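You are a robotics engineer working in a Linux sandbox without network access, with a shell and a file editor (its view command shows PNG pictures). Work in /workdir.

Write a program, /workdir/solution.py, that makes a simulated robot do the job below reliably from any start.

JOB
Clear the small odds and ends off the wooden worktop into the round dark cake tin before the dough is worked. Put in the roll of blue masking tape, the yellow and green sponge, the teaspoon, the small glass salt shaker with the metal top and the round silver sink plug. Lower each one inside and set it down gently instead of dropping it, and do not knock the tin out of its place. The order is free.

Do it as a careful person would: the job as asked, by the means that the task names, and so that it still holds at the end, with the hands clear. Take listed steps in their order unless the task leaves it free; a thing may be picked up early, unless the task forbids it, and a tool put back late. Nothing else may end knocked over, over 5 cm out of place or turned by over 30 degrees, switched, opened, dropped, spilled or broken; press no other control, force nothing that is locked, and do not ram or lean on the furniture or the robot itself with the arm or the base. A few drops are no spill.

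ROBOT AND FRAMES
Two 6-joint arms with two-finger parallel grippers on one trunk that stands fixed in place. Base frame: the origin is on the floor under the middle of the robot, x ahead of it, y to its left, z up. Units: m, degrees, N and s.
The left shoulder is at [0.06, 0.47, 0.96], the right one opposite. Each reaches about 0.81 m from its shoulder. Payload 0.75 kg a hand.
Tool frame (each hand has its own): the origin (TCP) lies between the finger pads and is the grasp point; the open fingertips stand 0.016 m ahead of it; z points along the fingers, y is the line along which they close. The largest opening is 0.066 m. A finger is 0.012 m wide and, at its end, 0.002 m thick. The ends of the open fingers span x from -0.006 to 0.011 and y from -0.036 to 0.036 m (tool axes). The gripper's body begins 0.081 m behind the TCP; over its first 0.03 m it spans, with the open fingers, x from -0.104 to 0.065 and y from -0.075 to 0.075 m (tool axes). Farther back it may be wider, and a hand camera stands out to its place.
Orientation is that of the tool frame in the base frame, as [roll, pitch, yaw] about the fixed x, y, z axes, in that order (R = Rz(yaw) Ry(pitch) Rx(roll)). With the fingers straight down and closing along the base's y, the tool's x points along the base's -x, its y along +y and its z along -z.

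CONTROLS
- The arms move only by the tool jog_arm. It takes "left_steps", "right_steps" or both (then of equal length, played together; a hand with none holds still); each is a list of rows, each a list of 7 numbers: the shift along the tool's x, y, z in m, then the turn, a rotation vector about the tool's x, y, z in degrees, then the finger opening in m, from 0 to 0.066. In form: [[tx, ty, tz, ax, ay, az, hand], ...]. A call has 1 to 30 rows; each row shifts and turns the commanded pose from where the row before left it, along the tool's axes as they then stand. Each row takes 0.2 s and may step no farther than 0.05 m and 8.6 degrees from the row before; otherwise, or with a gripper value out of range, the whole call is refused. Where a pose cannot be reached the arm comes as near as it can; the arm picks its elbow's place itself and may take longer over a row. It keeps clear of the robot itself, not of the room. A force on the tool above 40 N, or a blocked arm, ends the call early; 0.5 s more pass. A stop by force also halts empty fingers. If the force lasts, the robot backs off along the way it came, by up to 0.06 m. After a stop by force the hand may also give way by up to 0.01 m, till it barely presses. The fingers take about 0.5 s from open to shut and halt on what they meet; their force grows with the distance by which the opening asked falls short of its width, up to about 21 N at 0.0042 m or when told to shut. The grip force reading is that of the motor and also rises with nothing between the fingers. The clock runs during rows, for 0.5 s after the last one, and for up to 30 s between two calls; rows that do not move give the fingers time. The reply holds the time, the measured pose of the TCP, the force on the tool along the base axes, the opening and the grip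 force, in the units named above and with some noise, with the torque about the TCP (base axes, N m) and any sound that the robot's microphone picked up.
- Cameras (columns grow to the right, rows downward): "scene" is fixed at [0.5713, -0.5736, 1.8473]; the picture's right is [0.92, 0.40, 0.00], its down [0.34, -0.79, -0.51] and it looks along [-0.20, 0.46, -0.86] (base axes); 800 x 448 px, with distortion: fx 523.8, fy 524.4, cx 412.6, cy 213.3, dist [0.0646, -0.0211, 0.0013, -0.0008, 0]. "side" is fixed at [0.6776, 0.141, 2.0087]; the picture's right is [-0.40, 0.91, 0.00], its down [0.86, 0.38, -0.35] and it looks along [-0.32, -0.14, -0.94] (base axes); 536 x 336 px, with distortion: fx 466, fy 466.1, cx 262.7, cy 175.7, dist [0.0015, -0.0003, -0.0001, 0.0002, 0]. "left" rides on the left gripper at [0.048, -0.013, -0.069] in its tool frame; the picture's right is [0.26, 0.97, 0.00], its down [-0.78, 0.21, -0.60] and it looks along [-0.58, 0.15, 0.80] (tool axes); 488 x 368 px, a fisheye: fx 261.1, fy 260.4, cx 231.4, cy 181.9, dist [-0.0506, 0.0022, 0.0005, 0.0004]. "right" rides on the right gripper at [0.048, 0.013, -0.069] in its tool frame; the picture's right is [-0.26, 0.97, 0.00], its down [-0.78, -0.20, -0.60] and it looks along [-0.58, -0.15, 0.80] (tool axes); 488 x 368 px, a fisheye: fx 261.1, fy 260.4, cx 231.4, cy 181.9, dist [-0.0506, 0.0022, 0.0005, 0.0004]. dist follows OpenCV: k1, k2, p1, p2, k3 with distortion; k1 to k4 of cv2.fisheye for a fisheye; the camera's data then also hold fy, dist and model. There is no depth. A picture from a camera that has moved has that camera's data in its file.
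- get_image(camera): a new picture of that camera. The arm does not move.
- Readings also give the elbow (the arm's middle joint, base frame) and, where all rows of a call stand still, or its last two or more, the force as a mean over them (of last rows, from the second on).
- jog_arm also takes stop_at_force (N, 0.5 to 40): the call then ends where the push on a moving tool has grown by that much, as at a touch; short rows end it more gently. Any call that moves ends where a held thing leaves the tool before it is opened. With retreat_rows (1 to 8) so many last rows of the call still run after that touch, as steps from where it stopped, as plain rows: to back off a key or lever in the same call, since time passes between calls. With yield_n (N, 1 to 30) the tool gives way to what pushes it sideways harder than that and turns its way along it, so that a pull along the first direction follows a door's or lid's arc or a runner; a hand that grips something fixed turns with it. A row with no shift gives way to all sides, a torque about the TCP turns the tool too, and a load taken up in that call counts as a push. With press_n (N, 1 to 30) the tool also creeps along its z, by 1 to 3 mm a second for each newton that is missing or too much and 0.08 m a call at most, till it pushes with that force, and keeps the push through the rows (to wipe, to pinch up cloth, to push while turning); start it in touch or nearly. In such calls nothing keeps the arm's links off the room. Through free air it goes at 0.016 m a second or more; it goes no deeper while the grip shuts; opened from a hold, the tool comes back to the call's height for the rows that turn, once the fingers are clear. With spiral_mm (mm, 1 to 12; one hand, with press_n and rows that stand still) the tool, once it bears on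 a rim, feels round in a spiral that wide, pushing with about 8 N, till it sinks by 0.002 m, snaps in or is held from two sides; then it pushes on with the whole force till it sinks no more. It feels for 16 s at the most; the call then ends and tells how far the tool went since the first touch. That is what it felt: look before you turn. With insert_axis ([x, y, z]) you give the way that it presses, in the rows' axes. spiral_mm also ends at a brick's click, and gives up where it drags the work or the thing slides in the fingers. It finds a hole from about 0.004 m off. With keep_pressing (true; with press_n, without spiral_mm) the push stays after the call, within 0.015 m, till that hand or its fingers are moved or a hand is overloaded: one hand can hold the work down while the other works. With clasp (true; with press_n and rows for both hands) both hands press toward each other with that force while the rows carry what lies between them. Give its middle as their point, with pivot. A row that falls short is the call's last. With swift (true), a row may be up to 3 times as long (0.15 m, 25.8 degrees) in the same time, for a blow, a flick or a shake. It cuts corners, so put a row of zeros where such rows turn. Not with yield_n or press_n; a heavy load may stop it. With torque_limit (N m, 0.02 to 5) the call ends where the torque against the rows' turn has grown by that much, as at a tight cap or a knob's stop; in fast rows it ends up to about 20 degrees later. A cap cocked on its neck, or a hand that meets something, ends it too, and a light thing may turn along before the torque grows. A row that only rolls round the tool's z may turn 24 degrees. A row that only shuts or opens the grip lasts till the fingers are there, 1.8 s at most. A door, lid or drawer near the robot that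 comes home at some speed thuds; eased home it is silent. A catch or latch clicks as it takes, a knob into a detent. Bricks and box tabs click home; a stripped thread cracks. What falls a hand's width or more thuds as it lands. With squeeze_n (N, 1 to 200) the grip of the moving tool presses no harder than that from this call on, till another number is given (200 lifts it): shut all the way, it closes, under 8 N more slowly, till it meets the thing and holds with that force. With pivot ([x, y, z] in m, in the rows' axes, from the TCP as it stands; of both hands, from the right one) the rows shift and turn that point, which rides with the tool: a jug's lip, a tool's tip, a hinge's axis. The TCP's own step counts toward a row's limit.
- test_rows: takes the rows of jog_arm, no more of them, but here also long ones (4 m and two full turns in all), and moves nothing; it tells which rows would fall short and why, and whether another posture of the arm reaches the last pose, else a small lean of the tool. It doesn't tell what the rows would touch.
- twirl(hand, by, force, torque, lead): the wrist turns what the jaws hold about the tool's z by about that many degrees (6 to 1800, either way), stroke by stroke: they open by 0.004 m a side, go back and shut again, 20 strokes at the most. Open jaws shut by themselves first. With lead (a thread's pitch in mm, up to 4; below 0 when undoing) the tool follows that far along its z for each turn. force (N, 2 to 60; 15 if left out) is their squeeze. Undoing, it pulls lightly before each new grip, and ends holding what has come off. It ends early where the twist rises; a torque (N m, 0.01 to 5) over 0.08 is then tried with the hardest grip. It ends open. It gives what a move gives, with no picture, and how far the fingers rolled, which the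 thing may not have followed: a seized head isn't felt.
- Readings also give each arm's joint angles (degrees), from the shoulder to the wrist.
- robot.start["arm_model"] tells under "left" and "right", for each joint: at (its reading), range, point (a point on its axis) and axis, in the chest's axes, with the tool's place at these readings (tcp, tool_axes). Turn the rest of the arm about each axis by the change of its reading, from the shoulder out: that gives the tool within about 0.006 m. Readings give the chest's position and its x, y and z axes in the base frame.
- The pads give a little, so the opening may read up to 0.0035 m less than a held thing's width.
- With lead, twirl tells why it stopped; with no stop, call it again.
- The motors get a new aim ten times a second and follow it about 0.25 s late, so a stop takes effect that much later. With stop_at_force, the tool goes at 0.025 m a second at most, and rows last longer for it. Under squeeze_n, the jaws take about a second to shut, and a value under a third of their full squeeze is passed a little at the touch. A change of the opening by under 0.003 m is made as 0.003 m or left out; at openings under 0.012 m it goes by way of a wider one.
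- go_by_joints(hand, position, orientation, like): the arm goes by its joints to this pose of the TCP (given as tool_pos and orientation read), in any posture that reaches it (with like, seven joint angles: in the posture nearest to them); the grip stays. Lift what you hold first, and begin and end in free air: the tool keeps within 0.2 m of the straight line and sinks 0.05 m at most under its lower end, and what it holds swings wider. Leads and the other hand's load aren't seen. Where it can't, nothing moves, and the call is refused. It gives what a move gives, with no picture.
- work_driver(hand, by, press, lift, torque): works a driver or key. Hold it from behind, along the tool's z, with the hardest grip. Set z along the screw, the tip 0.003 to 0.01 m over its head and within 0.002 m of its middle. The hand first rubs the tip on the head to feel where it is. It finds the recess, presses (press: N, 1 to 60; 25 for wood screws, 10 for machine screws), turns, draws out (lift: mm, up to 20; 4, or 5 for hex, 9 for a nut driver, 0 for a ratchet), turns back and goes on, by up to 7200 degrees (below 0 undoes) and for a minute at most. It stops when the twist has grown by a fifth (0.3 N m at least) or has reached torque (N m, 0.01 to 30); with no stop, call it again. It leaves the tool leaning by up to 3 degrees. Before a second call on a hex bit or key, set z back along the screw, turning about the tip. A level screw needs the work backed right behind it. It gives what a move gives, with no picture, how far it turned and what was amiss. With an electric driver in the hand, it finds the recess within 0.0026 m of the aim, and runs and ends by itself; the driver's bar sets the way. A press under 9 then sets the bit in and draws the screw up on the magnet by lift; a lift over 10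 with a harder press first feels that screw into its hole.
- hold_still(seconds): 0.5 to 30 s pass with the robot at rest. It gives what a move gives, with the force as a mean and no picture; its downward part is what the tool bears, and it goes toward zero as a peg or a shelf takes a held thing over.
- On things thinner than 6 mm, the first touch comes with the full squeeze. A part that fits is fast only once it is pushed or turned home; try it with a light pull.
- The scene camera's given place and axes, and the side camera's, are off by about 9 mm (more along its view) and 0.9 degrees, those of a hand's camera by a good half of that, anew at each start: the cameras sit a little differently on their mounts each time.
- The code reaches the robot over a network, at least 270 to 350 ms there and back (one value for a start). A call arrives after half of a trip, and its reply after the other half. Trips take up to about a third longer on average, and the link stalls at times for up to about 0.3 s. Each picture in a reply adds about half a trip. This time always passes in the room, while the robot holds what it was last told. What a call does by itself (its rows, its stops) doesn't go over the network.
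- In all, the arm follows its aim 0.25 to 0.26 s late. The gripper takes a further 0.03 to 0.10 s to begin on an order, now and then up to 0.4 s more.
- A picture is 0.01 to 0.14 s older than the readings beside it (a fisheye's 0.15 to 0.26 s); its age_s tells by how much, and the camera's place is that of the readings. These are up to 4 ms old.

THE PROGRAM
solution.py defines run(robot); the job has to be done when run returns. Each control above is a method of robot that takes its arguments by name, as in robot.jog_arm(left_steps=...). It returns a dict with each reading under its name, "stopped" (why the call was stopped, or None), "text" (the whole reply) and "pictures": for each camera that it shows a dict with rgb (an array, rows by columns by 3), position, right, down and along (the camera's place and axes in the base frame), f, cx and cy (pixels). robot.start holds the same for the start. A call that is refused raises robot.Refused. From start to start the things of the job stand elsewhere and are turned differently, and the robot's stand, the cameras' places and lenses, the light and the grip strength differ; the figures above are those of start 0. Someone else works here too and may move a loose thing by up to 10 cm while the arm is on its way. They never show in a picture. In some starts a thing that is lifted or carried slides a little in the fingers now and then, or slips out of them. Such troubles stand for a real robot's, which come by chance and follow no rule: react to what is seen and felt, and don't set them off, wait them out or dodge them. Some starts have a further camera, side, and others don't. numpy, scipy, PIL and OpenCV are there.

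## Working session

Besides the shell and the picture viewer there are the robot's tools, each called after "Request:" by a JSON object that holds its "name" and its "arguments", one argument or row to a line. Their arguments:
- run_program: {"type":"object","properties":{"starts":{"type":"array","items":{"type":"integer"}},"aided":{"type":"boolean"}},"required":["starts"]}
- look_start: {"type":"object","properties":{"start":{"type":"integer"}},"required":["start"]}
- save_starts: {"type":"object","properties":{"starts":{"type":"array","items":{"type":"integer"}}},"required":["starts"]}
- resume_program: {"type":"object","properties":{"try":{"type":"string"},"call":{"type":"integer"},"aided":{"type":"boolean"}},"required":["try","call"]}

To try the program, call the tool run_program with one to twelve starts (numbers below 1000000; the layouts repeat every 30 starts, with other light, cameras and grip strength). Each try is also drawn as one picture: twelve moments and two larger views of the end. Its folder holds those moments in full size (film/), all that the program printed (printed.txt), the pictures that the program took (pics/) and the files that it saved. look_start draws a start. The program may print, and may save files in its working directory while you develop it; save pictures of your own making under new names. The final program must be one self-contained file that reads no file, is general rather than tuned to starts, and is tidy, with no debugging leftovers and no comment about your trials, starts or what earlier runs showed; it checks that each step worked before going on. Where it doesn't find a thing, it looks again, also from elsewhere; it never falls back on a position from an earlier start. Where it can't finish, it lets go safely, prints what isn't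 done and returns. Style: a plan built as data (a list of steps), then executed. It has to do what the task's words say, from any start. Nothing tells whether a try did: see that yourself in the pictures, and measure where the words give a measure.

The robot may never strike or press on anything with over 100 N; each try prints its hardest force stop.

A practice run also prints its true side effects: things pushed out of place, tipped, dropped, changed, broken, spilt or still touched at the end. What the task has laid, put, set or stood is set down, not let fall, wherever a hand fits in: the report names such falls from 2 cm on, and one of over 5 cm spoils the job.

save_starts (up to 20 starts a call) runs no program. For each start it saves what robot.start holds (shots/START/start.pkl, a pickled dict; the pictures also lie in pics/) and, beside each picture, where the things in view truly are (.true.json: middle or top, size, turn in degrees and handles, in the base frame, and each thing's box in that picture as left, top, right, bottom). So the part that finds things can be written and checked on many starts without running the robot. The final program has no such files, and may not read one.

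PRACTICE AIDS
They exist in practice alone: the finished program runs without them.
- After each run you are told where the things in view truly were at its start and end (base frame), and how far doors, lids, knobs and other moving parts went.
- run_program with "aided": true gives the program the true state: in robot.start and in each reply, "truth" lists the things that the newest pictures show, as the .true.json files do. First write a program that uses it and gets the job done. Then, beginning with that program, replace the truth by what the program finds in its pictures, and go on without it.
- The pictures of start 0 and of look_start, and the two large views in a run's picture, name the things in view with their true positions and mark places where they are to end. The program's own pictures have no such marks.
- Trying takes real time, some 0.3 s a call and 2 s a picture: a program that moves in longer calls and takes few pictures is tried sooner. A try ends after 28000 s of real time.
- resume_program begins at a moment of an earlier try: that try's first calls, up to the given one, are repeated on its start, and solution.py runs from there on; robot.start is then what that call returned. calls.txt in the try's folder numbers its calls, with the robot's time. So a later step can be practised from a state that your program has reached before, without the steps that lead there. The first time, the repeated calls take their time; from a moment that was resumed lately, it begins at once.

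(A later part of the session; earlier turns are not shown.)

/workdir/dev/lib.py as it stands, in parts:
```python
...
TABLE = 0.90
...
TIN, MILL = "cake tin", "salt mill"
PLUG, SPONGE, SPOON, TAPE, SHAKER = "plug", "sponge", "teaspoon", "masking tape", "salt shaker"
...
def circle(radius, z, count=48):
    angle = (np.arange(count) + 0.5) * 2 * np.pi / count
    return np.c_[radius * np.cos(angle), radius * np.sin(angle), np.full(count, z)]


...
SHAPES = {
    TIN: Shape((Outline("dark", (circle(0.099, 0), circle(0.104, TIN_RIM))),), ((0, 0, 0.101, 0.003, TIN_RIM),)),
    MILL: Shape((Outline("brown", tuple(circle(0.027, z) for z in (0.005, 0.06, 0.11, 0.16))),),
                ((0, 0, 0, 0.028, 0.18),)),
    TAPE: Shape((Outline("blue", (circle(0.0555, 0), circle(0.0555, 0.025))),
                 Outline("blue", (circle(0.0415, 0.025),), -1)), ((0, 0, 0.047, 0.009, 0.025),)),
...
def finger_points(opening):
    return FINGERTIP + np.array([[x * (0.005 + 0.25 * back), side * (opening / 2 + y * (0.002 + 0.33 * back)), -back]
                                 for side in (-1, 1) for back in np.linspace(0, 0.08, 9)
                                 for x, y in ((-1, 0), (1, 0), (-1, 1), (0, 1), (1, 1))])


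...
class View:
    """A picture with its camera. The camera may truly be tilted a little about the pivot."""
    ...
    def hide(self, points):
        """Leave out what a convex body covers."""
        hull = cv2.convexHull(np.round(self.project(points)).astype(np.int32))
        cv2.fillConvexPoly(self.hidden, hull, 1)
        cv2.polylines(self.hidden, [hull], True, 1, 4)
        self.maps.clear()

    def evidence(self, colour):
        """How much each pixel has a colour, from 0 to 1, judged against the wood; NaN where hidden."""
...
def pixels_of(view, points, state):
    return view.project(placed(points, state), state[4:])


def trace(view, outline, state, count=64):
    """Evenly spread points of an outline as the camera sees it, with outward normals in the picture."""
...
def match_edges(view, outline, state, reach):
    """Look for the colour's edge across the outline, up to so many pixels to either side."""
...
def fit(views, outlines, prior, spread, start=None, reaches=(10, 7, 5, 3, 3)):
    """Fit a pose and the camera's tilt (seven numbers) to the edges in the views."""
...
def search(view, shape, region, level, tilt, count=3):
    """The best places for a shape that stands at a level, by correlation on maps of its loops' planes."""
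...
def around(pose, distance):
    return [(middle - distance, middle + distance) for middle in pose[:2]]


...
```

View /workdir/runs/009_start1/film.png

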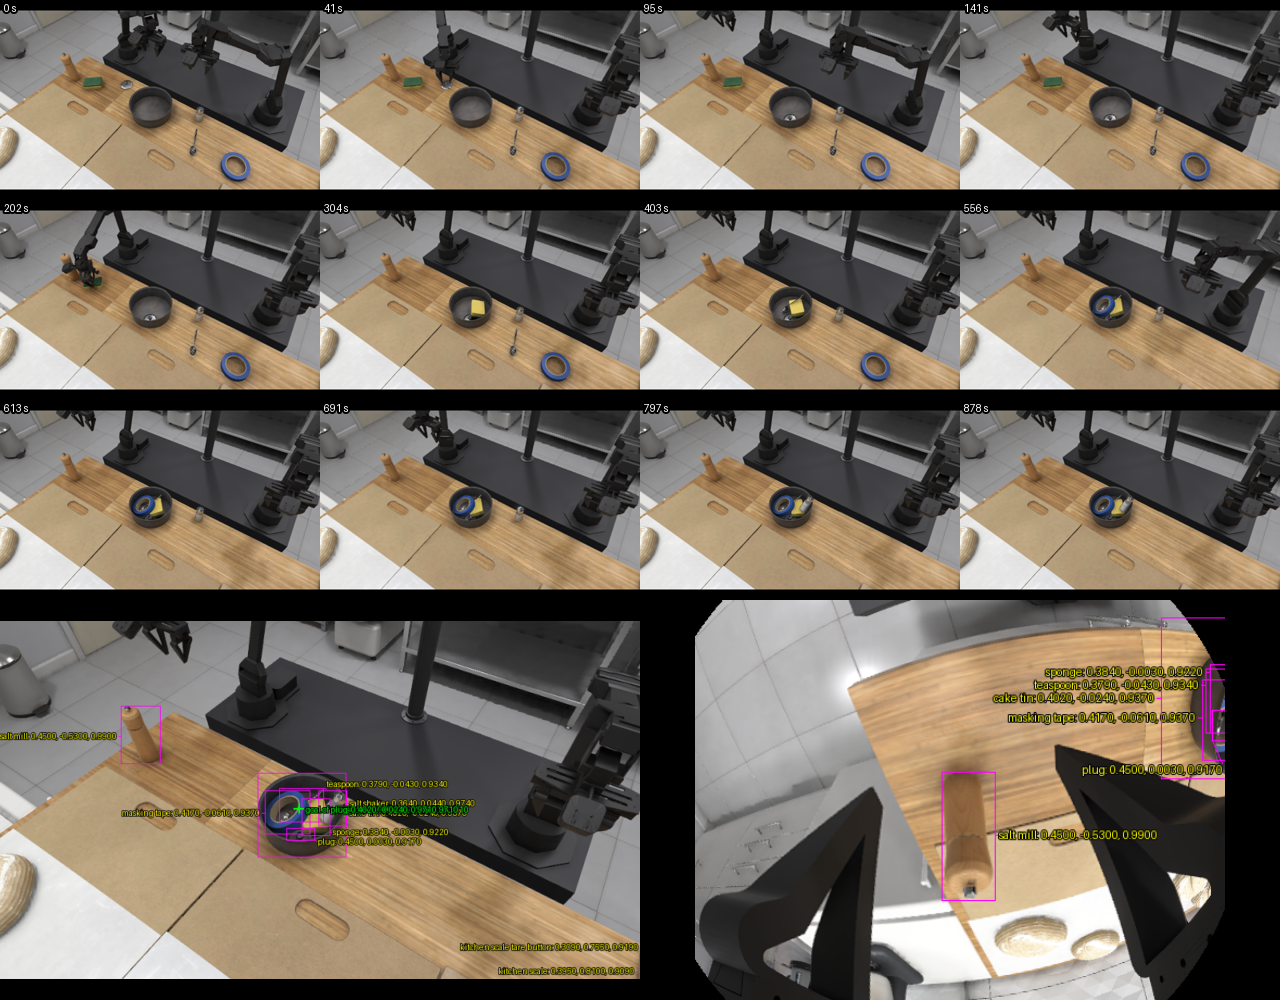

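```bash
cd /workdir/runs; for r in 009_start1 009_start7; do echo == $r; grep -v -E "^ +\[.* 1\.1[56][0-9]*\] w6[56]" $r/printed.txt | grep -v survey | cut -c1-200 | uniq | sed -n '1,140p' | tail -n +$([ $r = 009_start1 ] && echo 50 || echo 1); done
```

```text
== 009_start1
      [364s l 5r  [0.4309, 0.2378, 0.9497] w5.0 g22.1 F[0.7, -0.5, -9.9]  ]
      [368s l 18r  [0.3892, -0.0157, 1.0283] w5.0 g22.1 F[-17.6, 26.6, -12.5]  ]
   sight ke tin [-4 -2] z0.6 [2.1 0.1 0. ] q0.57
      [371s l 4r  [0.3962, -0.0126, 1.0077] w5.0 g21.6 F[19.6, -29.3, 7.8]  ]
   refine False ke tin [-4 -2] z0.6 [2.1 0.1 0. ] q0.36
      [373s l 4r  [0.3924, -0.0138, 1.0063] w5.0 g22.1 F[20.3, -29.2, 8.7]  ]
teaspoon: the cake tin is not where it was
      [375s l 5r  [0.3921, -0.0146, 1.0073] w16.6 g0.1 F[10.5, -14.4, -1.9]  ]
      [378s l 8r  [0.3778, 0.0042, 1.0754] w16.6 g0.0 F[9.7, -12.6, 0.4]  ]
      [379s l 2r  [0.3771, 0.0054, 1.0779] w66.1 g0.1 F[18.7, -27.1, 13.2]  ]
teaspoon: the teaspoon is not to be seen
masking tape: left hand, lean -15, room 7 mm, into the tin
      [516s l 30r  [0.4105, 0.4641, 1.0212] w66.1 g0.0 F[1.4, 1.0, 6.8]  ]
      [518s l 5r  [0.4154, 0.4626, 1.0118] w66.1 g0.1 F[0.9, 0.2, 7.8]  ]
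   sight g tape [0 0] z-1.6 [ 1.8 -0.   0. ] q1.00
   nb 
      [520s l 7r  [0.4178, 0.4679, 0.9505] w66.1 g0.1 F[0.9, -1.2, 7.2]  ]
   refine True g tape [-1 -2] z-0.8 [1.  0.4 0. ] q0.99
   nb 
      [522s l 2r  [0.4164, 0.467, 0.9461] w40.0 g0.0 F[15.4, -0.4, 0.9]  ]
      [524s l 6r  [0.4159, 0.4673, 0.9236] w40.0 g0.0 F[1.5, 0.1, 7.5]  ]
      [526s l 4r  [0.4151, 0.4675, 0.922] w23.9 g0.1 F[-0.4, 0.4, 5.8]  ]
      [528s l 2r {'squeeze_n': 200} [0.4155, 0.4672, 0.922] w17.8 g21.9 F[3.2, -1.3, 9.1]  ]
      [530s l 5r  [0.4144, 0.468, 0.9497] w17.8 g22.2 F[1.1, 0.7, -10.8]  ]
      [536s l 29r  [0.4026, 0.0203, 1.0346] w17.8 g22.4 F[-13.8, 23.0, -11.4]  ]
masking tape: the cake tin is not where it was
      [539s l 5r  [0.4023, 0.02, 1.036] w29.9 g0.0 F[-13.2, 20.1, -9.5]  ]
      [541s l 7r  [0.385, 0.0451, 1.0983] w29.9 g0.1 F[10.5, -14.6, 2.7]  ]
      [542s l 2r  [0.3849, 0.0455, 1.0992] w65.9 g0.0 F[14.2, -20.9, 8.5]  ]
      [549s l 30r  [0.3136, 0.1186, 1.1463] w65.9 g0.1 F[13.2, -18.1, 11.8]  ]
masking tape: right hand, lean 0, room 13 mm, into the tin
      [585s r 24r  [0.3774, -0.0334, 1.0069] w66.1 g0.0 F[-15.9, -23.2, -9.6]  ]
masking tape: the masking tape is not where it was
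      [587s r 2r  [0.3774, -0.0332, 1.007] w66.1 g0.1 F[-14.6, -20.8, -8.1]  ]
      [589s r 7r  [0.3555, -0.0616, 1.068] w66.1 g0.1 F[15.1, 19.5, 7.2]  ]
      [590s r 2r  [0.3551, -0.0624, 1.0683] w66.1 g0.1 F[6.1, 7.7, -1.3]  ]
masking tape: right hand, lean 0, room 13 mm, into the tin
      [626s r 24r  [0.3734, -0.0324, 1.0049] w66.1 g0.1 F[-14.2, -19.9, -7.4]  ]
masking tape: the masking tape is not where it was
      [628s r 2r  [0.3734, -0.0321, 1.005] w66.1 g0.1 F[-12.0, -16.5, -6.0]  ]
      [630s r 7r  [0.3544, -0.0566, 1.0704] w66.1 g0.0 F[8.7, 11.3, 0.3]  ]
      [632s r 2r  [0.3543, -0.0567, 1.0708] w66.1 g0.0 F[7.8, 11.5, 0.0]  ]
masking tape: right hand, lean 0, room 13 mm, into the tin
      [668s r 24r  [0.3726, -0.0311, 1.0041] w66.1 g0.1 F[-15.5, -22.2, -8.1]  ]
masking tape: the masking tape is not where it was
      [669s r 2r  [0.3727, -0.0308, 1.0042] w66.1 g0.0 F[-12.5, -19.9, -6.0]  ]
      [672s r 7r  [0.3538, -0.0557, 1.0705] w66.1 g0.1 F[16.6, 23.6, 10.3]  ]
      [673s r 2r  [0.3537, -0.0559, 1.0707] w66.1 g0.1 F[16.2, 21.9, 8.9]  ]
salt shaker: left hand, lean -10, room 14 mm, into the tin
      [710s l 30r  [0.3021, 0.1879, 1.0725] w65.9 g0.0 F[-2.5, 4.0, 1.2]  ]
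   sight shaker [-4 -4] z1.5 [0.9 0.4 0. ] q0.89
   nb ke tin [-6 -1] z0.0 | shaker [-4 -4] z1.5
      [713s l 6r  [0.3065, 0.1951, 1.0188] w65.9 g0.0 F[1.2, -2.9, 6.3]  ]
   refine True shaker [-3 -2] z2.6 [2.2 0.1 0. ] q0.67
   nb ke tin [-6 -1] z0.0 | shaker [-3 -2] z2.6
      [715s l 2r  [0.3063, 0.1967, 1.0151] w56.0 g0.0 F[11.0, -12.1, 4.9]  ]
      [718s l 10r  [0.3063, 0.1984, 0.9748] w56.0 g0.1 F[0.4, -1.1, 7.4]  ]
      [720s l 3r  [0.3066, 0.1983, 0.9731] w43.9 g0.1 F[-4.8, 4.3, 0.6]  ]
      [721s l 2r {'squeeze_n': 200} [0.3066, 0.1983, 0.973] w34.9 g22.2 F[-0.3, -0.9, 7.0]  ]
      [723s l 5r  [0.3073, 0.1979, 1.001] w34.9 g22.2 F[0.7, -0.9, -11.1]  ]
      [727s l 16r  [0.3783, 0.0419, 1.0836] w34.9 g21.3 F[-17.1, 22.9, -16.1]  ]
salt shaker: the cake tin is not where it was
      [730s l 4r  [0.3794, 0.0403, 1.0799] w46.4 g0.1 F[-2.1, 1.1, -0.6]  ]
      [732s l 7r  [0.3568, 0.0681, 1.1355] w46.4 g0.2 F[12.2, -15.0, 4.9]  ]
      [733s l 2r  [0.3559, 0.0688, 1.1356] w66.1 g0.1 F[18.4, -22.8, 14.8]  ]
salt shaker: right hand, lean -30, room 10 mm, into the tin
      [773s r 27r  [0.3895, -0.086, 1.0738] w66.1 g0.0 F[-9.7, -8.5, -3.3]  ]
salt shaker: the salt shaker is not where it was
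salt shaker: right hand, lean -30, room 10 mm, into the tin
      [812s r 27r  [0.3915, -0.0862, 1.0751] w66.1 g0.1 F[-12.0, -12.1, -5.6]  ]
salt shaker: the salt shaker is not where it was
salt shaker: right hand, lean -30, room 10 mm, into the tin
      [852s r 27r  [0.3928, -0.0853, 1.0735] w66.1 g0.0 F[-10.1, -8.1, -2.7]  ]
salt shaker: the salt shaker is not where it was
Not done: plug, sponge, teaspoon, masking tape, salt shaker
cpu 184 robot 876.0
== 009_start7
plug: right hand, lean 25, room 16 mm, into the tin
      [36s r 19r  [0.2752, -0.2422, 1.0139] w65.9 g0.0 F[2.2, -1.1, 7.1]  ]
   sight plug [-1  2] z0.7 [ 0.9 -0.4 -0. ] q0.95
   nb ke tin [-1 10] z1.0
      [39s r 7r  [0.2816, -0.2156, 0.9558] w65.9 g0.1 F[2.2, 0.1, 5.8]  ]
   refine True plug [ 1 -1] z0.5 [-0.3 -1.2 -0.1] q0.81
   nb ke tin [-1  4] z0.9
      [41s r 2r  [0.2861, -0.2182, 0.9533] w40.1 g0.1 F[0.2, 1.9, 6.2]  ]
      [42s r 2r  [0.2847, -0.2168, 0.9513] w40.1 g0.1 F[0.9, 0.1, 5.2]  ]
      [44s r 6r  [0.2861, -0.2084, 0.9315] w40.1 g0.1 F[1.2, -1.6, 5.9]  ]
      [46s r 4r  [0.2864, -0.2082, 0.9305] w23.9 g0.1 F[-2.2, -2.5, 1.7]  ]
      [48s r 2r {'squeeze_n': 200} [0.2859, -0.2077, 0.9305] w19.2 g31.9 F[2.1, 2.4, 6.4]  ]
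      [49s r 5r  [0.2863, -0.207, 0.9605] w19.2 g32.2 F[-0.3, 0.1, -11.6]  ]
      [54s r 21r  [0.3491, 0.0565, 1.0376] w19.2 g31.8 F[-16.4, -26.6, -11.4]  ]
plug: the cake tin is not where it was
      [58s r 5r  [0.3491, 0.0567, 1.0379] w31.2 g0.0 F[-5.0, -7.1, -2.9]  ['heard: thud']]
      [60s r 7r  [0.3322, 0.0301, 1.1029] w31.2 g0.0 F[6.7, 9.4, -0.5]  ]
      [61s r 2r  [0.3317, 0.0291, 1.1046] w65.9 g0.0 F[7.9, 11.5, 3.8]  ]
plug: left hand, lean -5, room 14 mm, into the tin
      [97s l 11r  [0.2746, 0.589, 1.016] w65.9 g0.0 F[0.6, -2.1, 6.3]  ]
plug: the plug is not where it was
      [99s l 2r  [0.2744, 0.589, 1.0156] w65.9 g0.0 F[1.0, -2.1, 5.7]  ]
      [101s l 8r  [0.2744, 0.5892, 1.0941] w65.9 g0.0 F[-9.0, -5.5, -10.1]  ]
      [102s l 2r  [0.2745, 0.5893, 1.0944] w65.9 g0.1 F[-7.1, -5.2, -8.2]  ]
plug: left hand, lean -5, room 14 mm, into the tin
      [137s l 11r  [0.2748, 0.5891, 1.0165] w65.9 g0.0 F[1.2, -0.2, 8.0]  ]
plug: the plug is not where it was
      [139s l 2r  [0.2746, 0.589, 1.016] w65.9 g0.1 F[1.2, -0.6, 6.2]  ]
      [141s l 8r  [0.2749, 0.5897, 1.0954] w65.9 g0.0 F[-9.7, -4.7, -10.0]  ]
      [142s l 2r  [0.2751, 0.5898, 1.0957] w65.9 g0.0 F[-8.9, -4.0, -8.9]  ]
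plug: left hand, lean -5, room 14 mm, into the tin
      [179s l 11r  [0.2744, 0.588, 1.0152] w65.9 g0.1 F[1.4, -1.4, 7.4]  ]
plug: the plug is not where it was
      [181s l 2r  [0.2742, 0.5879, 1.0148] w65.9 g0.1 F[0.1, -1.2, 6.3]  ]
      [183s l 8r  [0.2742, 0.5887, 1.0945] w65.9 g0.2 F[-10.3, -5.2, -10.1]  ]
      [184s l 2r  [0.2744, 0.5888, 1.0948] w65.9 g0.0 F[-9.0, -3.4, -8.9]  ]
sponge: right hand, lean -10, room 20 mm, into the tin
      [222s r 21r  [0.4075, -0.2305, 1.016] w65.9 g0.0 F[-12.8, -8.4, -4.6]  ]
   sight sponge [ 1 -1] z1.5 [-0.6 -1.1 -0.1] q1.00
   nb 
      [225s r 6r  [0.4042, -0.236, 0.9605] w65.9 g0.1 F[4.0, 0.8, 6.9]  ]
   refine True sponge [ 0 -1] z1.9 [-0.7 -0.8 -0.1] q1.00
   nb 
      [226s r 2r  [0.4024, -0.234, 0.9581] w65.9 g0.1 F[15.4, 7.8, 2.2]  ]
      [228s r 2r  [0.4034, -0.2351, 0.954] w65.9 g0.1 F[-0.5, 0.6, 3.3]  ]
      [229s r 2r  [0.4028, -0.2341, 0.9584] w65.9 g0.1 F[-0.4, -0.1, -8.6]  ]
      [231s r 8r  [0.4032, -0.2346, 0.9269] w65.9 g0.1 F[3.6, 1.4, 6.7]  ]
      [232s r 2r  [0.403, -0.2347, 0.9265] w65.9 g0.0 F[2.3, 0.5, 5.3]  ]
      [235s r 2r {'squeeze_n': 8} [0.4035, -0.2349, 0.9242] w50.2 g4.5 F[8.0, 4.5, 6.2]  ]
      [237s r 5r  [0.4031, -0.2357, 0.9548] w47.1 g4.7 F[-0.2, 1.3, -7.6]  ]
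      [242s r 17r  [0.3802, -0.0178, 1.0311] w47.1 g5.3 F[-12.5, -17.4, -8.1]  ]
sponge: the cake tin is not where it was
      [245s r 4r  [0.3803, -0.0175, 1.0286] w57.4 g2.3 F[12.6, 16.6, 8.8]  ]
      [247s r 7r  [0.3574, -0.0452, 1.0878] w57.4 g2.2 F[13.2, 18.6, 6.1]  ]
      [249s r 2r  [0.3564, -0.0459, 1.0898] w65.9 g0.0 F[19.1, 24.7, 13.9]  ]
sponge: the sponge is not to be seen
teaspoon: left hand, lean -5, room 25 mm, into the tin
      [384s l 30r  [0.3888, 0.2097, 1.0024] w65.9 g0.1 F[-10.4, 9.2, -2.5]  ]
   sight aspoon [-2 -6] z0.9 [ 0.5 -0.  -0. ] q0.91
   nb ke tin [-1 -1] z0.0 | shaker [ -3 -12] z0.0
      [386s l 7r  [0.3861, 0.2221, 0.9414] w65.9 g0.0 F[1.4, -2.4, 6.8]  ]
   refine True aspoon [-2 -2] z2.7 [ 2.7 -0.1 -0. ] q0.85
   nb ke tin [-1 -1] z0.0 | shaker [ -3 -12] z0.0
      [388s l 2r  [0.3862, 0.2253, 0.9372] w27.9 g0.1 F[13.8, -11.0, -0.8]  ]
      [390s l 5r  [0.386, 0.226, 0.9232] w27.9 g0.2 F[3.3, -0.8, 6.5]  ]
      [392s l 4r  [0.3856, 0.2256, 0.9216] w10.1 g0.0 F[1.3, -1.6, 5.5]  ]
      [393s l 2r {'squeeze_n': 200} [0.386, 0.2258, 0.9213] w4.9 g31.9 F[2.7, -1.0, 7.4]  ]
      [395s l 5r  [0.3857, 0.2263, 0.95] w4.9 g31.8 F[1.2, -0.1, -9.9]  ]
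      [399s l 17r  [0.3773, 0.0261, 1.029] w4.9 g32.0 F[-17.7, 25.1, -12.6]  ]
teaspoon: the cake tin is not where it was
      [401s l 4r  [0.3768, 0.0255, 1.0296] w16.5 g0.1 F[-11.9, 14.7, -5.4]  ]
      [403s l 7r  [0.3585, 0.0496, 1.0929] w16.5 g0.0 F[14.1, -18.8, 7.3]  ]
      [405s l 2r  [0.3574, 0.0506, 1.0947] w65.7 g0.0 F[19.3, -25.1, 15.5]  ]
teaspoon: the teaspoon is not to be seen
masking tape: left hand, lean 0, room 13 mm, into the tin
      [538s l 27r  [0.2796, 0.4181, 1.0127] w65.7 g0.1 F[13.6, 0.4, 5.0]  ]
   sight g tape [-1 -2] z0.2 [ 2.5  1.3 -0. ] q1.00
   nb 
      [540s l 7r  [0.2755, 0.4152, 0.954] w65.7 g0.1 F[2.0, 0.7, 7.7]  ]
   refine True g tape [-2 -2] z-0.7 [ 2.5  2.1 -0. ] q0.99
   nb 
      [542s l 2r  [0.2754, 0.4152, 0.9498] w39.7 g0.0 F[9.1, -1.8, 3.8]  ]
      [544s l 7r  [0.2745, 0.4147, 0.9237] w39.7 g0.1 F[0.5, -1.6, 8.0]  ]
      [546s l 4r  [0.2742, 0.4148, 0.9233] w23.8 g0.0 F[-0.3, -0.3, 7.3]  ]
      [547s l 2r {'squeeze_n': 200} [0.2741, 0.4149, 0.9232] w15.2 g32.0 F[0.8, 1.0, 10.3]  ]
      [549s l 5r  [0.2725, 0.4157, 0.9512] w15.2 g32.3 F[1.9, -3.0, -13.3]  ]
      [555s l 27r  [0.3337, 0.0232, 1.0345] w15.2 g32.0 F[-14.4, 26.1, -12.6]  ]
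masking tape: the cake tin is not where it was
      [558s l 5r  [0.3336, 0.0218, 1.0358] w27.6 g0.1 F[1.5, -3.7, 4.9]  ]
      [561s l 7r  [0.3203, 0.0446, 1.1007] w27.6 g0.0 F[9.6, -17.8, 5.5]  ]
      [562s l 2r  [0.319, 0.0452, 1.101] w65.5 g0.0 F[2.9, -6.5, -3.1]  ]
masking tape: left hand, lean 0, room 13 mm, into the tin
      [598s l 24r  [0.3896, 0.032, 1.0097] w65.5 g0.1 F[-18.7, 25.4, -11.5]  ]
masking tape: the masking tape is not where it was
      [600s l 2r  [0.3896, 0.0318, 1.0099] w65.5 g0.0 F[-15.8, 22.7, -8.6]  ]
      [602s l 7r  [0.3702, 0.0569, 1.0737] w65.5 g0.0 F[15.6, -21.5, 7.3]  ]
      [603s l 2r  [0.3701, 0.057, 1.0739] w65.5 g0.1 F[15.1, -20.7, 6.3]  ]
masking tape: left hand, lean 0, room 13 mm, into the tin
      [639s l 24r  [0.3669, 0.0192, 1.0115] w65.5 g0.1 F[-17.0, 27.2, -10.6]  ]
masking tape: the masking tape is not where it was
      [640s l 2r  [0.3669, 0.019, 1.0116] w65.5 g0.3 F[-15.7, 24.3, -10.3]  ]
      [643s l 7r  [0.3483, 0.0456, 1.0736] w65.5 g0.1 F[6.1, -8.4, -2.8]  ]
      [644s l 2r  [0.3483, 0.0457, 1.0741] w65.5 g0.0 F[6.1, -9.0, -1.5]  ]
masking tape: left hand, lean 0, room 13 mm, into the tin
      [681s l 23r  [0.3687, 0.0204, 1.0101] w65.5 g0.0 F[-15.4, 24.0, -8.0]  ]
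masking tape: the masking tape is not where it was
      [683s l 2r  [0.3687, 0.0201, 1.0102] w65.5 g0.0 F[-14.1, 21.6, -7.1]  ]
      [685s l 7r  [0.3497, 0.046, 1.0733] w65.5 g0.1 F[13.3, -20.6, 6.8]  ]
      [686s l 2r  [0.3496, 0.0461, 1.0736] w65.5 g0.0 F[13.5, -19.4, 7.0]  ]
salt shaker: right hand, lean -35, room 16 mm, into the tin
      [725s r 30r  [0.4075, -0.0705, 1.1185] w65.9 g0.0 F[-13.9, -17.0, -11.9]  ]
      [730s r 17r  [0.2319, 0.1432, 1.069] w65.9 g0.1 F[-5.5, -27.2, -10.2]  ]
   sight shaker [ 2 -5] z2.1 [-0.8 -0.7 -0.1] q0.73
   nb ke tin [-5 -3] z0.0 | shaker [ 2 -5] z2.1
      [732s r 6r  [0.2437, 0.1466, 1.0147] w65.9 g0.1 F[1.1, 8.4, 7.6]  ]
   refine True shaker [ 2 -3] z3.1 [ 0.5 -1.1 -0.1] q0.52
   nb ke tin [-5 -3] z0.0 | shaker [ 2 -3] z3.1
      [734s r 2r  [0.2412, 0.1498, 1.0115] w57.2 g0.3 F[-5.9, -26.6, -8.1]  ]
      [735s r 2r  [0.2439, 0.15, 1.013] w57.2 g0.0 F[8.2, 33.7, 6.9]  ]
      [736s r 2r  [0.2434, 0.1492, 1.0113] w57.2 g0.1 F[7.6, 32.7, 6.6]  ]
      [739s r 10r  [0.2418, 0.1503, 0.9714] w57.2 g0.0 F[1.5, 4.9, 5.8]  ]
      [741s r 3r  [0.2418, 0.1501, 0.9682] w45.8 g0.2 F[0.4, 1.3, 3.8]  ]
      [742s r 2r {'squeeze_n': 200} [0.2418, 0.1508, 0.9679] w35.2 g32.3 F[-1.3, -3.5, 1.5]  ]
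      [744s r 5r  [0.2401, 0.1509, 0.9955] w35.2 g31.9 F[-3.3, -17.0, -3.9]  ]
      [748s r 18r  [0.4178, 0.0445, 1.085] w35.2 g32.1 F[15.9, 24.3, 9.3]  ]
salt shaker: the cake tin is not where it was
      [751s r 5r  [0.4169, 0.043, 1.0899] w47.3 g0.1 F[-5.2, -8.3, -10.7]  ]
      [753s r 7r  [0.398, 0.0123, 1.1398] w47.3 g0.1 F[14.2, 22.0, 11.1]  ]
      [755s r 2r  [0.3976, 0.0123, 1.14] w65.9 g0.0 F[9.0, 12.8, 11.4]  ]
      [773s r 30r  [0.3381, -0.0887, 1.1481] w65.9 g0.1 F[13.5, 19.9, 11.9]  ]
salt shaker: right hand, lean -35, room 16 mm, into the tin
      [801s r 30r  [0.4855, -0.4744, 1.0757] w65.9 g0.0 F[4.1, 0.0, 5.9]  ]
      [803s r 7r  [0.5041, -0.4643, 1.0688] w65.9 g0.1 F[-1.9, -0.2, 4.1]  ]
salt shaker: the salt shaker is not where it was
      [821s r 30r  [0.3316, -0.1798, 1.1462] w65.9 g0.0 F[-11.7, -13.7, -14.5]  ]
salt shaker: right hand, lean -35, room 16 mm, into the tin
      [848s r 30r  [0.4822, -0.4829, 1.0802] w65.9 g0.1 F[2.0, -0.3, 7.0]  ]
      [850s r 8r  [0.5056, -0.4726, 1.0699] w65.9 g0.0 F[2.2, 0.4, 7.5]  ]
salt shaker: the salt shaker is not where it was
      [869s r 30r  [0.3336, -0.181, 1.1475] w65.9 g0.1 F[-10.5, -11.9, -12.4]  ]
```

```bash
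cd /workdir/dev; cat geo.py; cat > logs.py <<'E'
import sys,pickle,glob,time
sys.path.insert(0,'/workdir/dev')
from lib import *
import lib
def looks(run):
    out=[]
    for e in pickle.load(open(f'/workdir/runs/{run}/log.pkl','rb')):
        if e[0]=='look':
            _,side,pic,origin,axes,pivot,rot,width,load,tilt,truth,poses,packed=e[:13]
            v=View(pic,origin,axes,pivot)
            for body in [*np.split(finger_points(width),2),*([] if load is None else [load])]: v.hide(pivot+body@rot.T)
            v.side,v.rot,v.width,v.load,v.tilt,v.truth,v.poses,v.packed=side,rot,width,load,tilt,truth,poses,packed
            out.append(v)
    return out
def tpose(v,name):
    t=v.truth[name];c=np.array(t['centre'])
    if name==SPONGE:
        k=np.array(t['corners']);d=k[1]-k[0];d2=k[2]-k[1];d=d if np.hypot(*d[:2])>np.hypot(*d2[:2]) else d2;yaw=np.arctan2(d[1],d[0])
    else: yaw=np.radians(t['yaw'])
    p=np.r_[c[:2],TABLE,yaw]
    if name==SPOON: p[:2]+=.012*np.array([np.cos(yaw),np.sin(yaw)])
    return p
def draw(v,items=(),img=None,s=1):
    im=(v.picture['rgb'] if img is None else img).copy()
    im=cv2.resize(im,None,fx=s,fy=s,interpolation=cv2.INTER_CUBIC)
    c,_=cv2.findContours(cv2.resize(v.hidden,None,fx=s,fy=s,interpolation=cv2.INTER_NEAREST),cv2.RETR_LIST,cv2.CHAIN_APPROX_NONE);cv2.drawContours(im,c,-1,(255,0,255),1)
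    for outlines,state,col in items:
        for o in outlines:
            p,_=trace(v,o,state)
            for x,y in (pixels_of(v,p,state)+.5)*s-.5: cv2.circle(im,(int(round(x)),int(round(y))),1,col,-1)
    return im
def sheet(ims,name,cols=3):
    ims=[np.dstack([i]*3) if i.ndim==2 else i for i in ims]
    while len(ims)%cols: ims.append(np.zeros_like(ims[0]))
    cv2.imwrite(f'/workdir/v/{name}.png',np.vstack([np.hstack(ims[i:i+cols]) for i in range(0,len(ims),cols)])[...,::-1])
E
cat > u1.py <<'E'
from logs import *
ims=[]
for r in ('009_start1','009_start7'):
    for v in looks(r):
        if v.load is not None:
            ims.append(draw(v,[(SHAPES[TIN].outlines,np.r_[tpose(v,TIN),v.tilt],(0,255,0))]))
            print([(round(s,2),p.round(3)) for s,p in search(v,SHAPES[TIN],around(v.poses[TIN],.13),TABLE,v.tilt)],tpose(v,TIN))
sheet(ims,'u1',3)
E
python u1.py
```

```text
import numpy as np, cv2, json, pickle, glob
from scipy.spatial.transform import Rotation as Rot
def axes(p): return np.array([p['right'],p['down'],p['along']],float)
def project(p,P):
    P=np.asarray(P,float); c=(P-np.asarray(p['position']))@axes(p).T
    k=np.asarray(p['dist'],float)
    if p['model']=='fisheye':
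        r=np.hypot(c[...,0],c[...,1])+1e-12; t=np.arctan2(r,c[...,2]); t2=t*t
        s=t*(1+t2*(k[0]+t2*(k[1]+t2*(k[2]+t2*k[3]))))/r
        x,y=c[...,0]*s,c[...,1]*s
    else:
        a,b=c[...,0]/c[...,2],c[...,1]/c[...,2]; r2=a*a+b*b
        s=1+r2*(k[0]+r2*(k[1]+r2*k[4]))
        x=a*s+2*k[2]*a*b+k[3]*(r2+2*a*a); y=b*s+k[2]*(r2+2*b*b)+2*k[3]*a*b
    return np.stack([x*p['f']+p['cx'],y*p['fy']+p['cy']],-1)
def rays(p,uv):
    uv=np.asarray(uv,float).reshape(-1,1,2); K=np.array([[p['f'],0,p['cx']],[0,p['fy'],p['cy']],[0,0,1]])
    if p['model']=='fisheye':
        x=(uv[:,0,0]-p['cx'])/p['f'];y=(uv[:,0,1]-p['cy'])/p['fy'];rd=np.hypot(x,y)+1e-12;t=rd.copy();k=p['dist']
        for _ in range(10):
            t2=t*t;t=rd/(1+t2*(k[0]+t2*(k[1]+t2*(k[2]+t2*k[3]))))
        d=np.stack([np.sin(t)*x/rd,np.sin(t)*y/rd,np.cos(t)],-1)
    else:
        n=cv2.undistortPoints(uv,K,np.asarray(p['dist'],float))[:,0]; d=np.c_[n,np.ones(len(n))]; d/=np.linalg.norm(d,axis=1)[:,None]
    return d@axes(p)
def ortho(p,x0,x1,y0,y1,res,z=0.9):
    X,Y=np.meshgrid(np.arange(x0,x1,res),np.arange(y0,y1,res),indexing='ij')
    uv=project(p,np.stack([X,Y,np.full_like(X,z)],-1)).astype(np.float32)
    return cv2.remap(p['rgb'],uv[...,0],uv[...,1],cv2.INTER_LINEAR)
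def start(i): return pickle.load(open(f'/workdir/shots/{i}/start.pkl','rb'))
def truth(i):
    T={}
    for f in glob.glob(f'/workdir/shots/{i}/pics/*.true.json'):
        for t in json.load(open(f))['things']: T[t['name']]=t
    return T
def save(n,im): cv2.imwrite('/workdir/v/'+n,im[...,::-1] if im.ndim==3 else im)
[(0.15, array([ 0.404, -0.024,  0.9  ,  0.   ])), (0.09, array([0.398, 0.076, 0.9  , 0.   ])), (0.09, array([ 0.49 , -0.048,  0.9  ,  0.   ]))] [ 0.402      -0.024       0.9        -1.36135682]
[(0.22, array([ 0.403, -0.023,  0.9  ,  0.   ])), (0.13, array([ 0.445, -0.047,  0.9  ,  0.   ])), (0.09, array([0.367, 0.013, 0.9  , 0.   ]))] [ 0.402      -0.024       0.9        -1.36135682]
[(0.13, array([ 0.398, -0.025,  0.9  ,  0.   ])), (0.1, array([ 0.394, -0.127,  0.9  ,  0.   ])), (0.09, array([0.474, 0.019, 0.9  , 0.   ]))] [ 0.402      -0.024       0.9        -1.36135682]
[(0.11, array([ 0.518, -0.016,  0.9  ,  0.   ])), (0.07, array([ 0.354, -0.142,  0.9  ,  0.   ])), (0.07, array([ 0.4  , -0.026,  0.9  ,  0.   ]))] [ 0.402      -0.024       0.9        -1.36135682]
[(0.11, array([ 0.518, -0.01 ,  0.9  ,  0.   ])), (0.07, array([ 0.354, -0.14 ,  0.9  ,  0.   ])), (0.07, array([ 0.4  , -0.026,  0.9  ,  0.   ]))] [ 0.402      -0.024       0.9        -1.36135682]
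[(0.08, array([0.41 , 0.002, 0.9  , 0.   ])), (0.06, array([ 0.396, -0.028,  0.9  ,  0.   ])), (0.04, array([0.524, 0.094, 0.9  , 0.   ]))] [ 0.402      -0.024       0.9        -1.36135682]
[(0.13, array([ 0.422, -0.107,  0.9  ,  0.   ])), (0.08, array([ 0.402, -0.029,  0.9  ,  0.   ])), (0.07, array([0.278, 0.077, 0.9  , 0.   ]))] [ 0.402      -0.024       0.9        -1.36135682]
[(0.1, array([0.386, 0.014, 0.9  , 0.   ])), (0.1, array([0.484, 0.094, 0.9  , 0.   ])), (0.06, array([0.35 , 0.064, 0.9  , 0.   ]))] [ 0.383       0.01        0.9        -1.57079633]
[(0.13, array([0.383, 0.005, 0.9  , 0.   ])), (0.08, array([0.443, 0.003, 0.9  , 0.   ])), (0.08, array([0.321, 0.041, 0.9  , 0.   ]))] [ 0.383       0.01        0.9        -1.57079633]
[(0.12, array([0.378, 0.009, 0.9  , 0.   ])), (0.08, array([0.434, 0.057, 0.9  , 0.   ])), (0.04, array([0.476, 0.123, 0.9  , 0.   ]))] [ 0.383       0.01        0.9        -1.57079633]
[(0.08, array([0.331, 0.038, 0.9  , 0.   ])), (0.07, array([0.375, 0.006, 0.9  , 0.   ])), (0.02, array([ 0.341, -0.032,  0.9  ,  0.   ]))] [ 0.383       0.01        0.9        -1.57079633]
[(0.12, array([0.386, 0.009, 0.9  , 0.   ])), (0.08, array([ 0.416, -0.003,  0.9  ,  0.   ])), (0.07, array([ 0.448, -0.037,  0.9  ,  0.   ]))] [ 0.383       0.01        0.9        -1.57079633]
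```

View /workdir/v/u1.png

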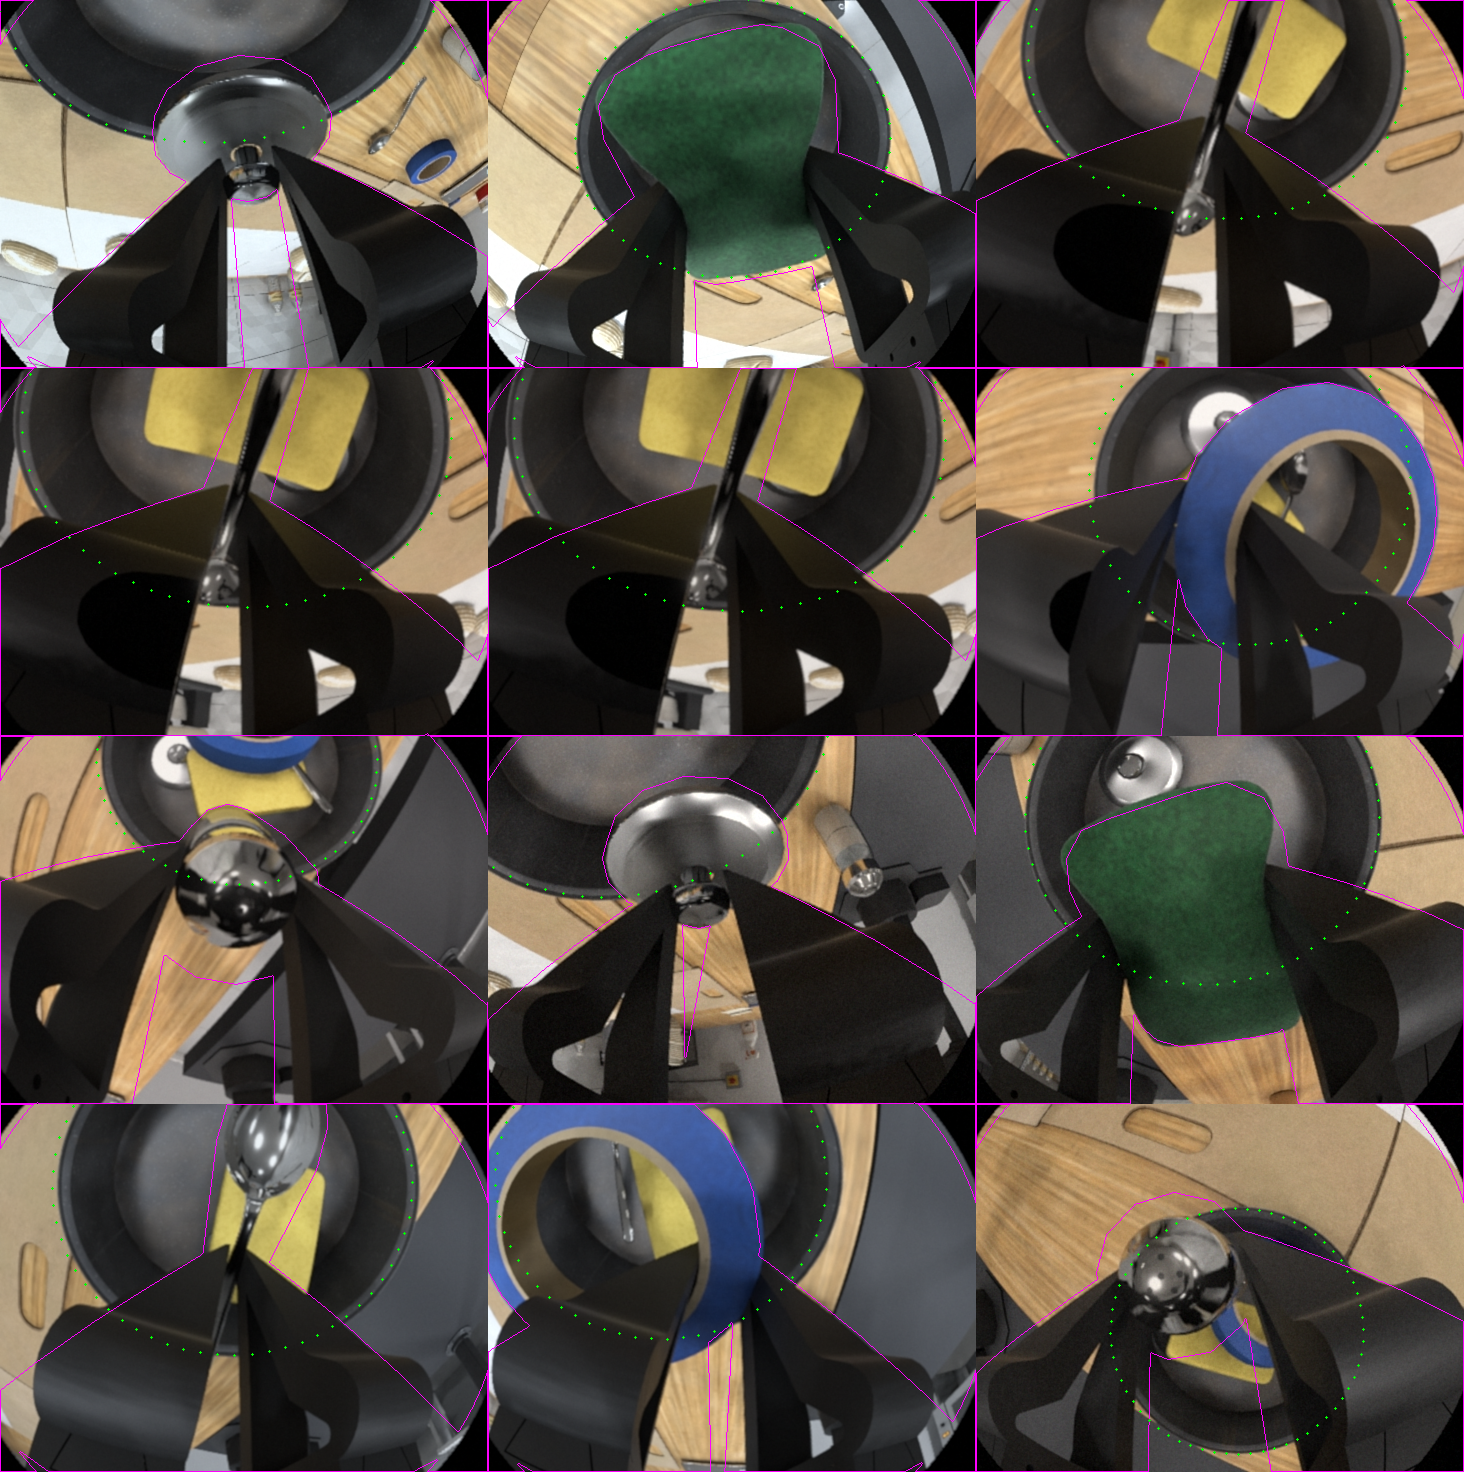

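```bash
cd /workdir/dev; cat > u2.py <<'E'
from logs import *
ims=[]
O=SHAPES[TIN].outlines
for r in ('009_start1','009_start7'):
    for v in looks(r):
        if v.load is not None:
            tp=tpose(v,TIN);out=[]
            for s,p in [(0,v.poses[TIN])]+search(v,SHAPES[TIN],around(v.poses[TIN],.13),TABLE,v.tilt):
                f=fit([v],O,np.r_[p,v.tilt],np.array([.01,.01,.003,0,.025,.025,.01]),reaches=(24,16,10,6,4,3,3))
                st=np.r_[f.pose,f.tilt];_,pts,n,edge,stg,seen=match_edges(v,O[0],st,3)
                miss=(pixels_of(v,pts,st)*n).sum(1)-edge
                out.append(f'{((f.pose-tp)[:3]*1e3).round().astype(int)} met{(stg*(abs(miss)<1.5)).sum():.0f}/{seen.sum()}')
                if s==0: f0=f
            print(np.degrees(f0.tilt-v.tilt).round(1),' | '.join(out))
            ims.append(draw(v,[(O,np.r_[f0.pose,f0.tilt],(0,255,0))],np.dstack([(np.nan_to_num(v.evidence('dark'),nan=.5)*255).astype(np.uint8)]*3)))
sheet([cv2.resize(i,None,fx=.7,fy=.7,interpolation=cv2.INTER_AREA) for i in ims],'u1',4)
E
python u2.py
```

```text
[ 0.3  0.2 -0. ] [2 1 0] met17/17 | [3 0 0] met17/17 | [ -4 100   0] met0/16 | [ 88 -24   0] met0/16
[ 0.3  0.4 -0. ] [-1  2 -1] met37/36 | [-1  2 -1] met37/36 | [ 42 -23   0] met1/27 | [-37  35   0] met1/26
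[-0.  0. -0.] [-4 -2  1] met22/21 | [-4 -2  1] met22/21 | [  -7 -104    0] met1/21 | [71 43  0] met1/28
[ 0.  -0.1  0. ] [-3 -2  1] met13/18 | [116   9   0] met0/28 | [ -47 -117    0] met0/22 | [-3 -2  1] met14/18
[-0.  -0.1  0. ] [-3 -2  1] met14/18 | [116  13   0] met1/25 | [ -48 -116    0] met0/22 | [-3 -2  1] met14/18
[ 0. -0. -0.] [-6 -2  0] met12/14 | [12 21  1] met1/12 | [-6 -3  0] met12/14 | [124 120   0] met2/22
[ 0.   0.1 -0. ] [-4 -1  0] met16/21 | [ 21 -83   0] met8/21 | [-4 -2  0] met16/21 | [-125  101    0] met5/30
[ 0.2  0.3 -0. ] [2 0 1] met12/12 | [2 1 1] met12/12 | [101  84   0] met0/23 | [-32  55   0] met1/23
[ 0.1 -0.   0. ] [ 0 -4  1] met16/21 | [ 0 -4  1] met16/21 | [60 -7  0] met0/13 | [-63  31   0] met1/11
[ 0.  -0.1  0. ] [-4 -2  1] met21/27 | [-4 -2  1] met22/27 | [52 49  0] met0/11 | [ 93 113   0] met0/26
[ 0.1 -0.1  0. ] [-8 -3  0] met11/11 | [-51  29   0] met0/16 | [-9 -3  0] met11/11 | [-42 -44   0] met1/13
[-0.   0.5 -0. ] [ 2 -3  0] met18/21 | [ 3 -3 -1] met18/21 | [ 23 -21   0] met2/28 | [ 65 -45   0] met1/31
```

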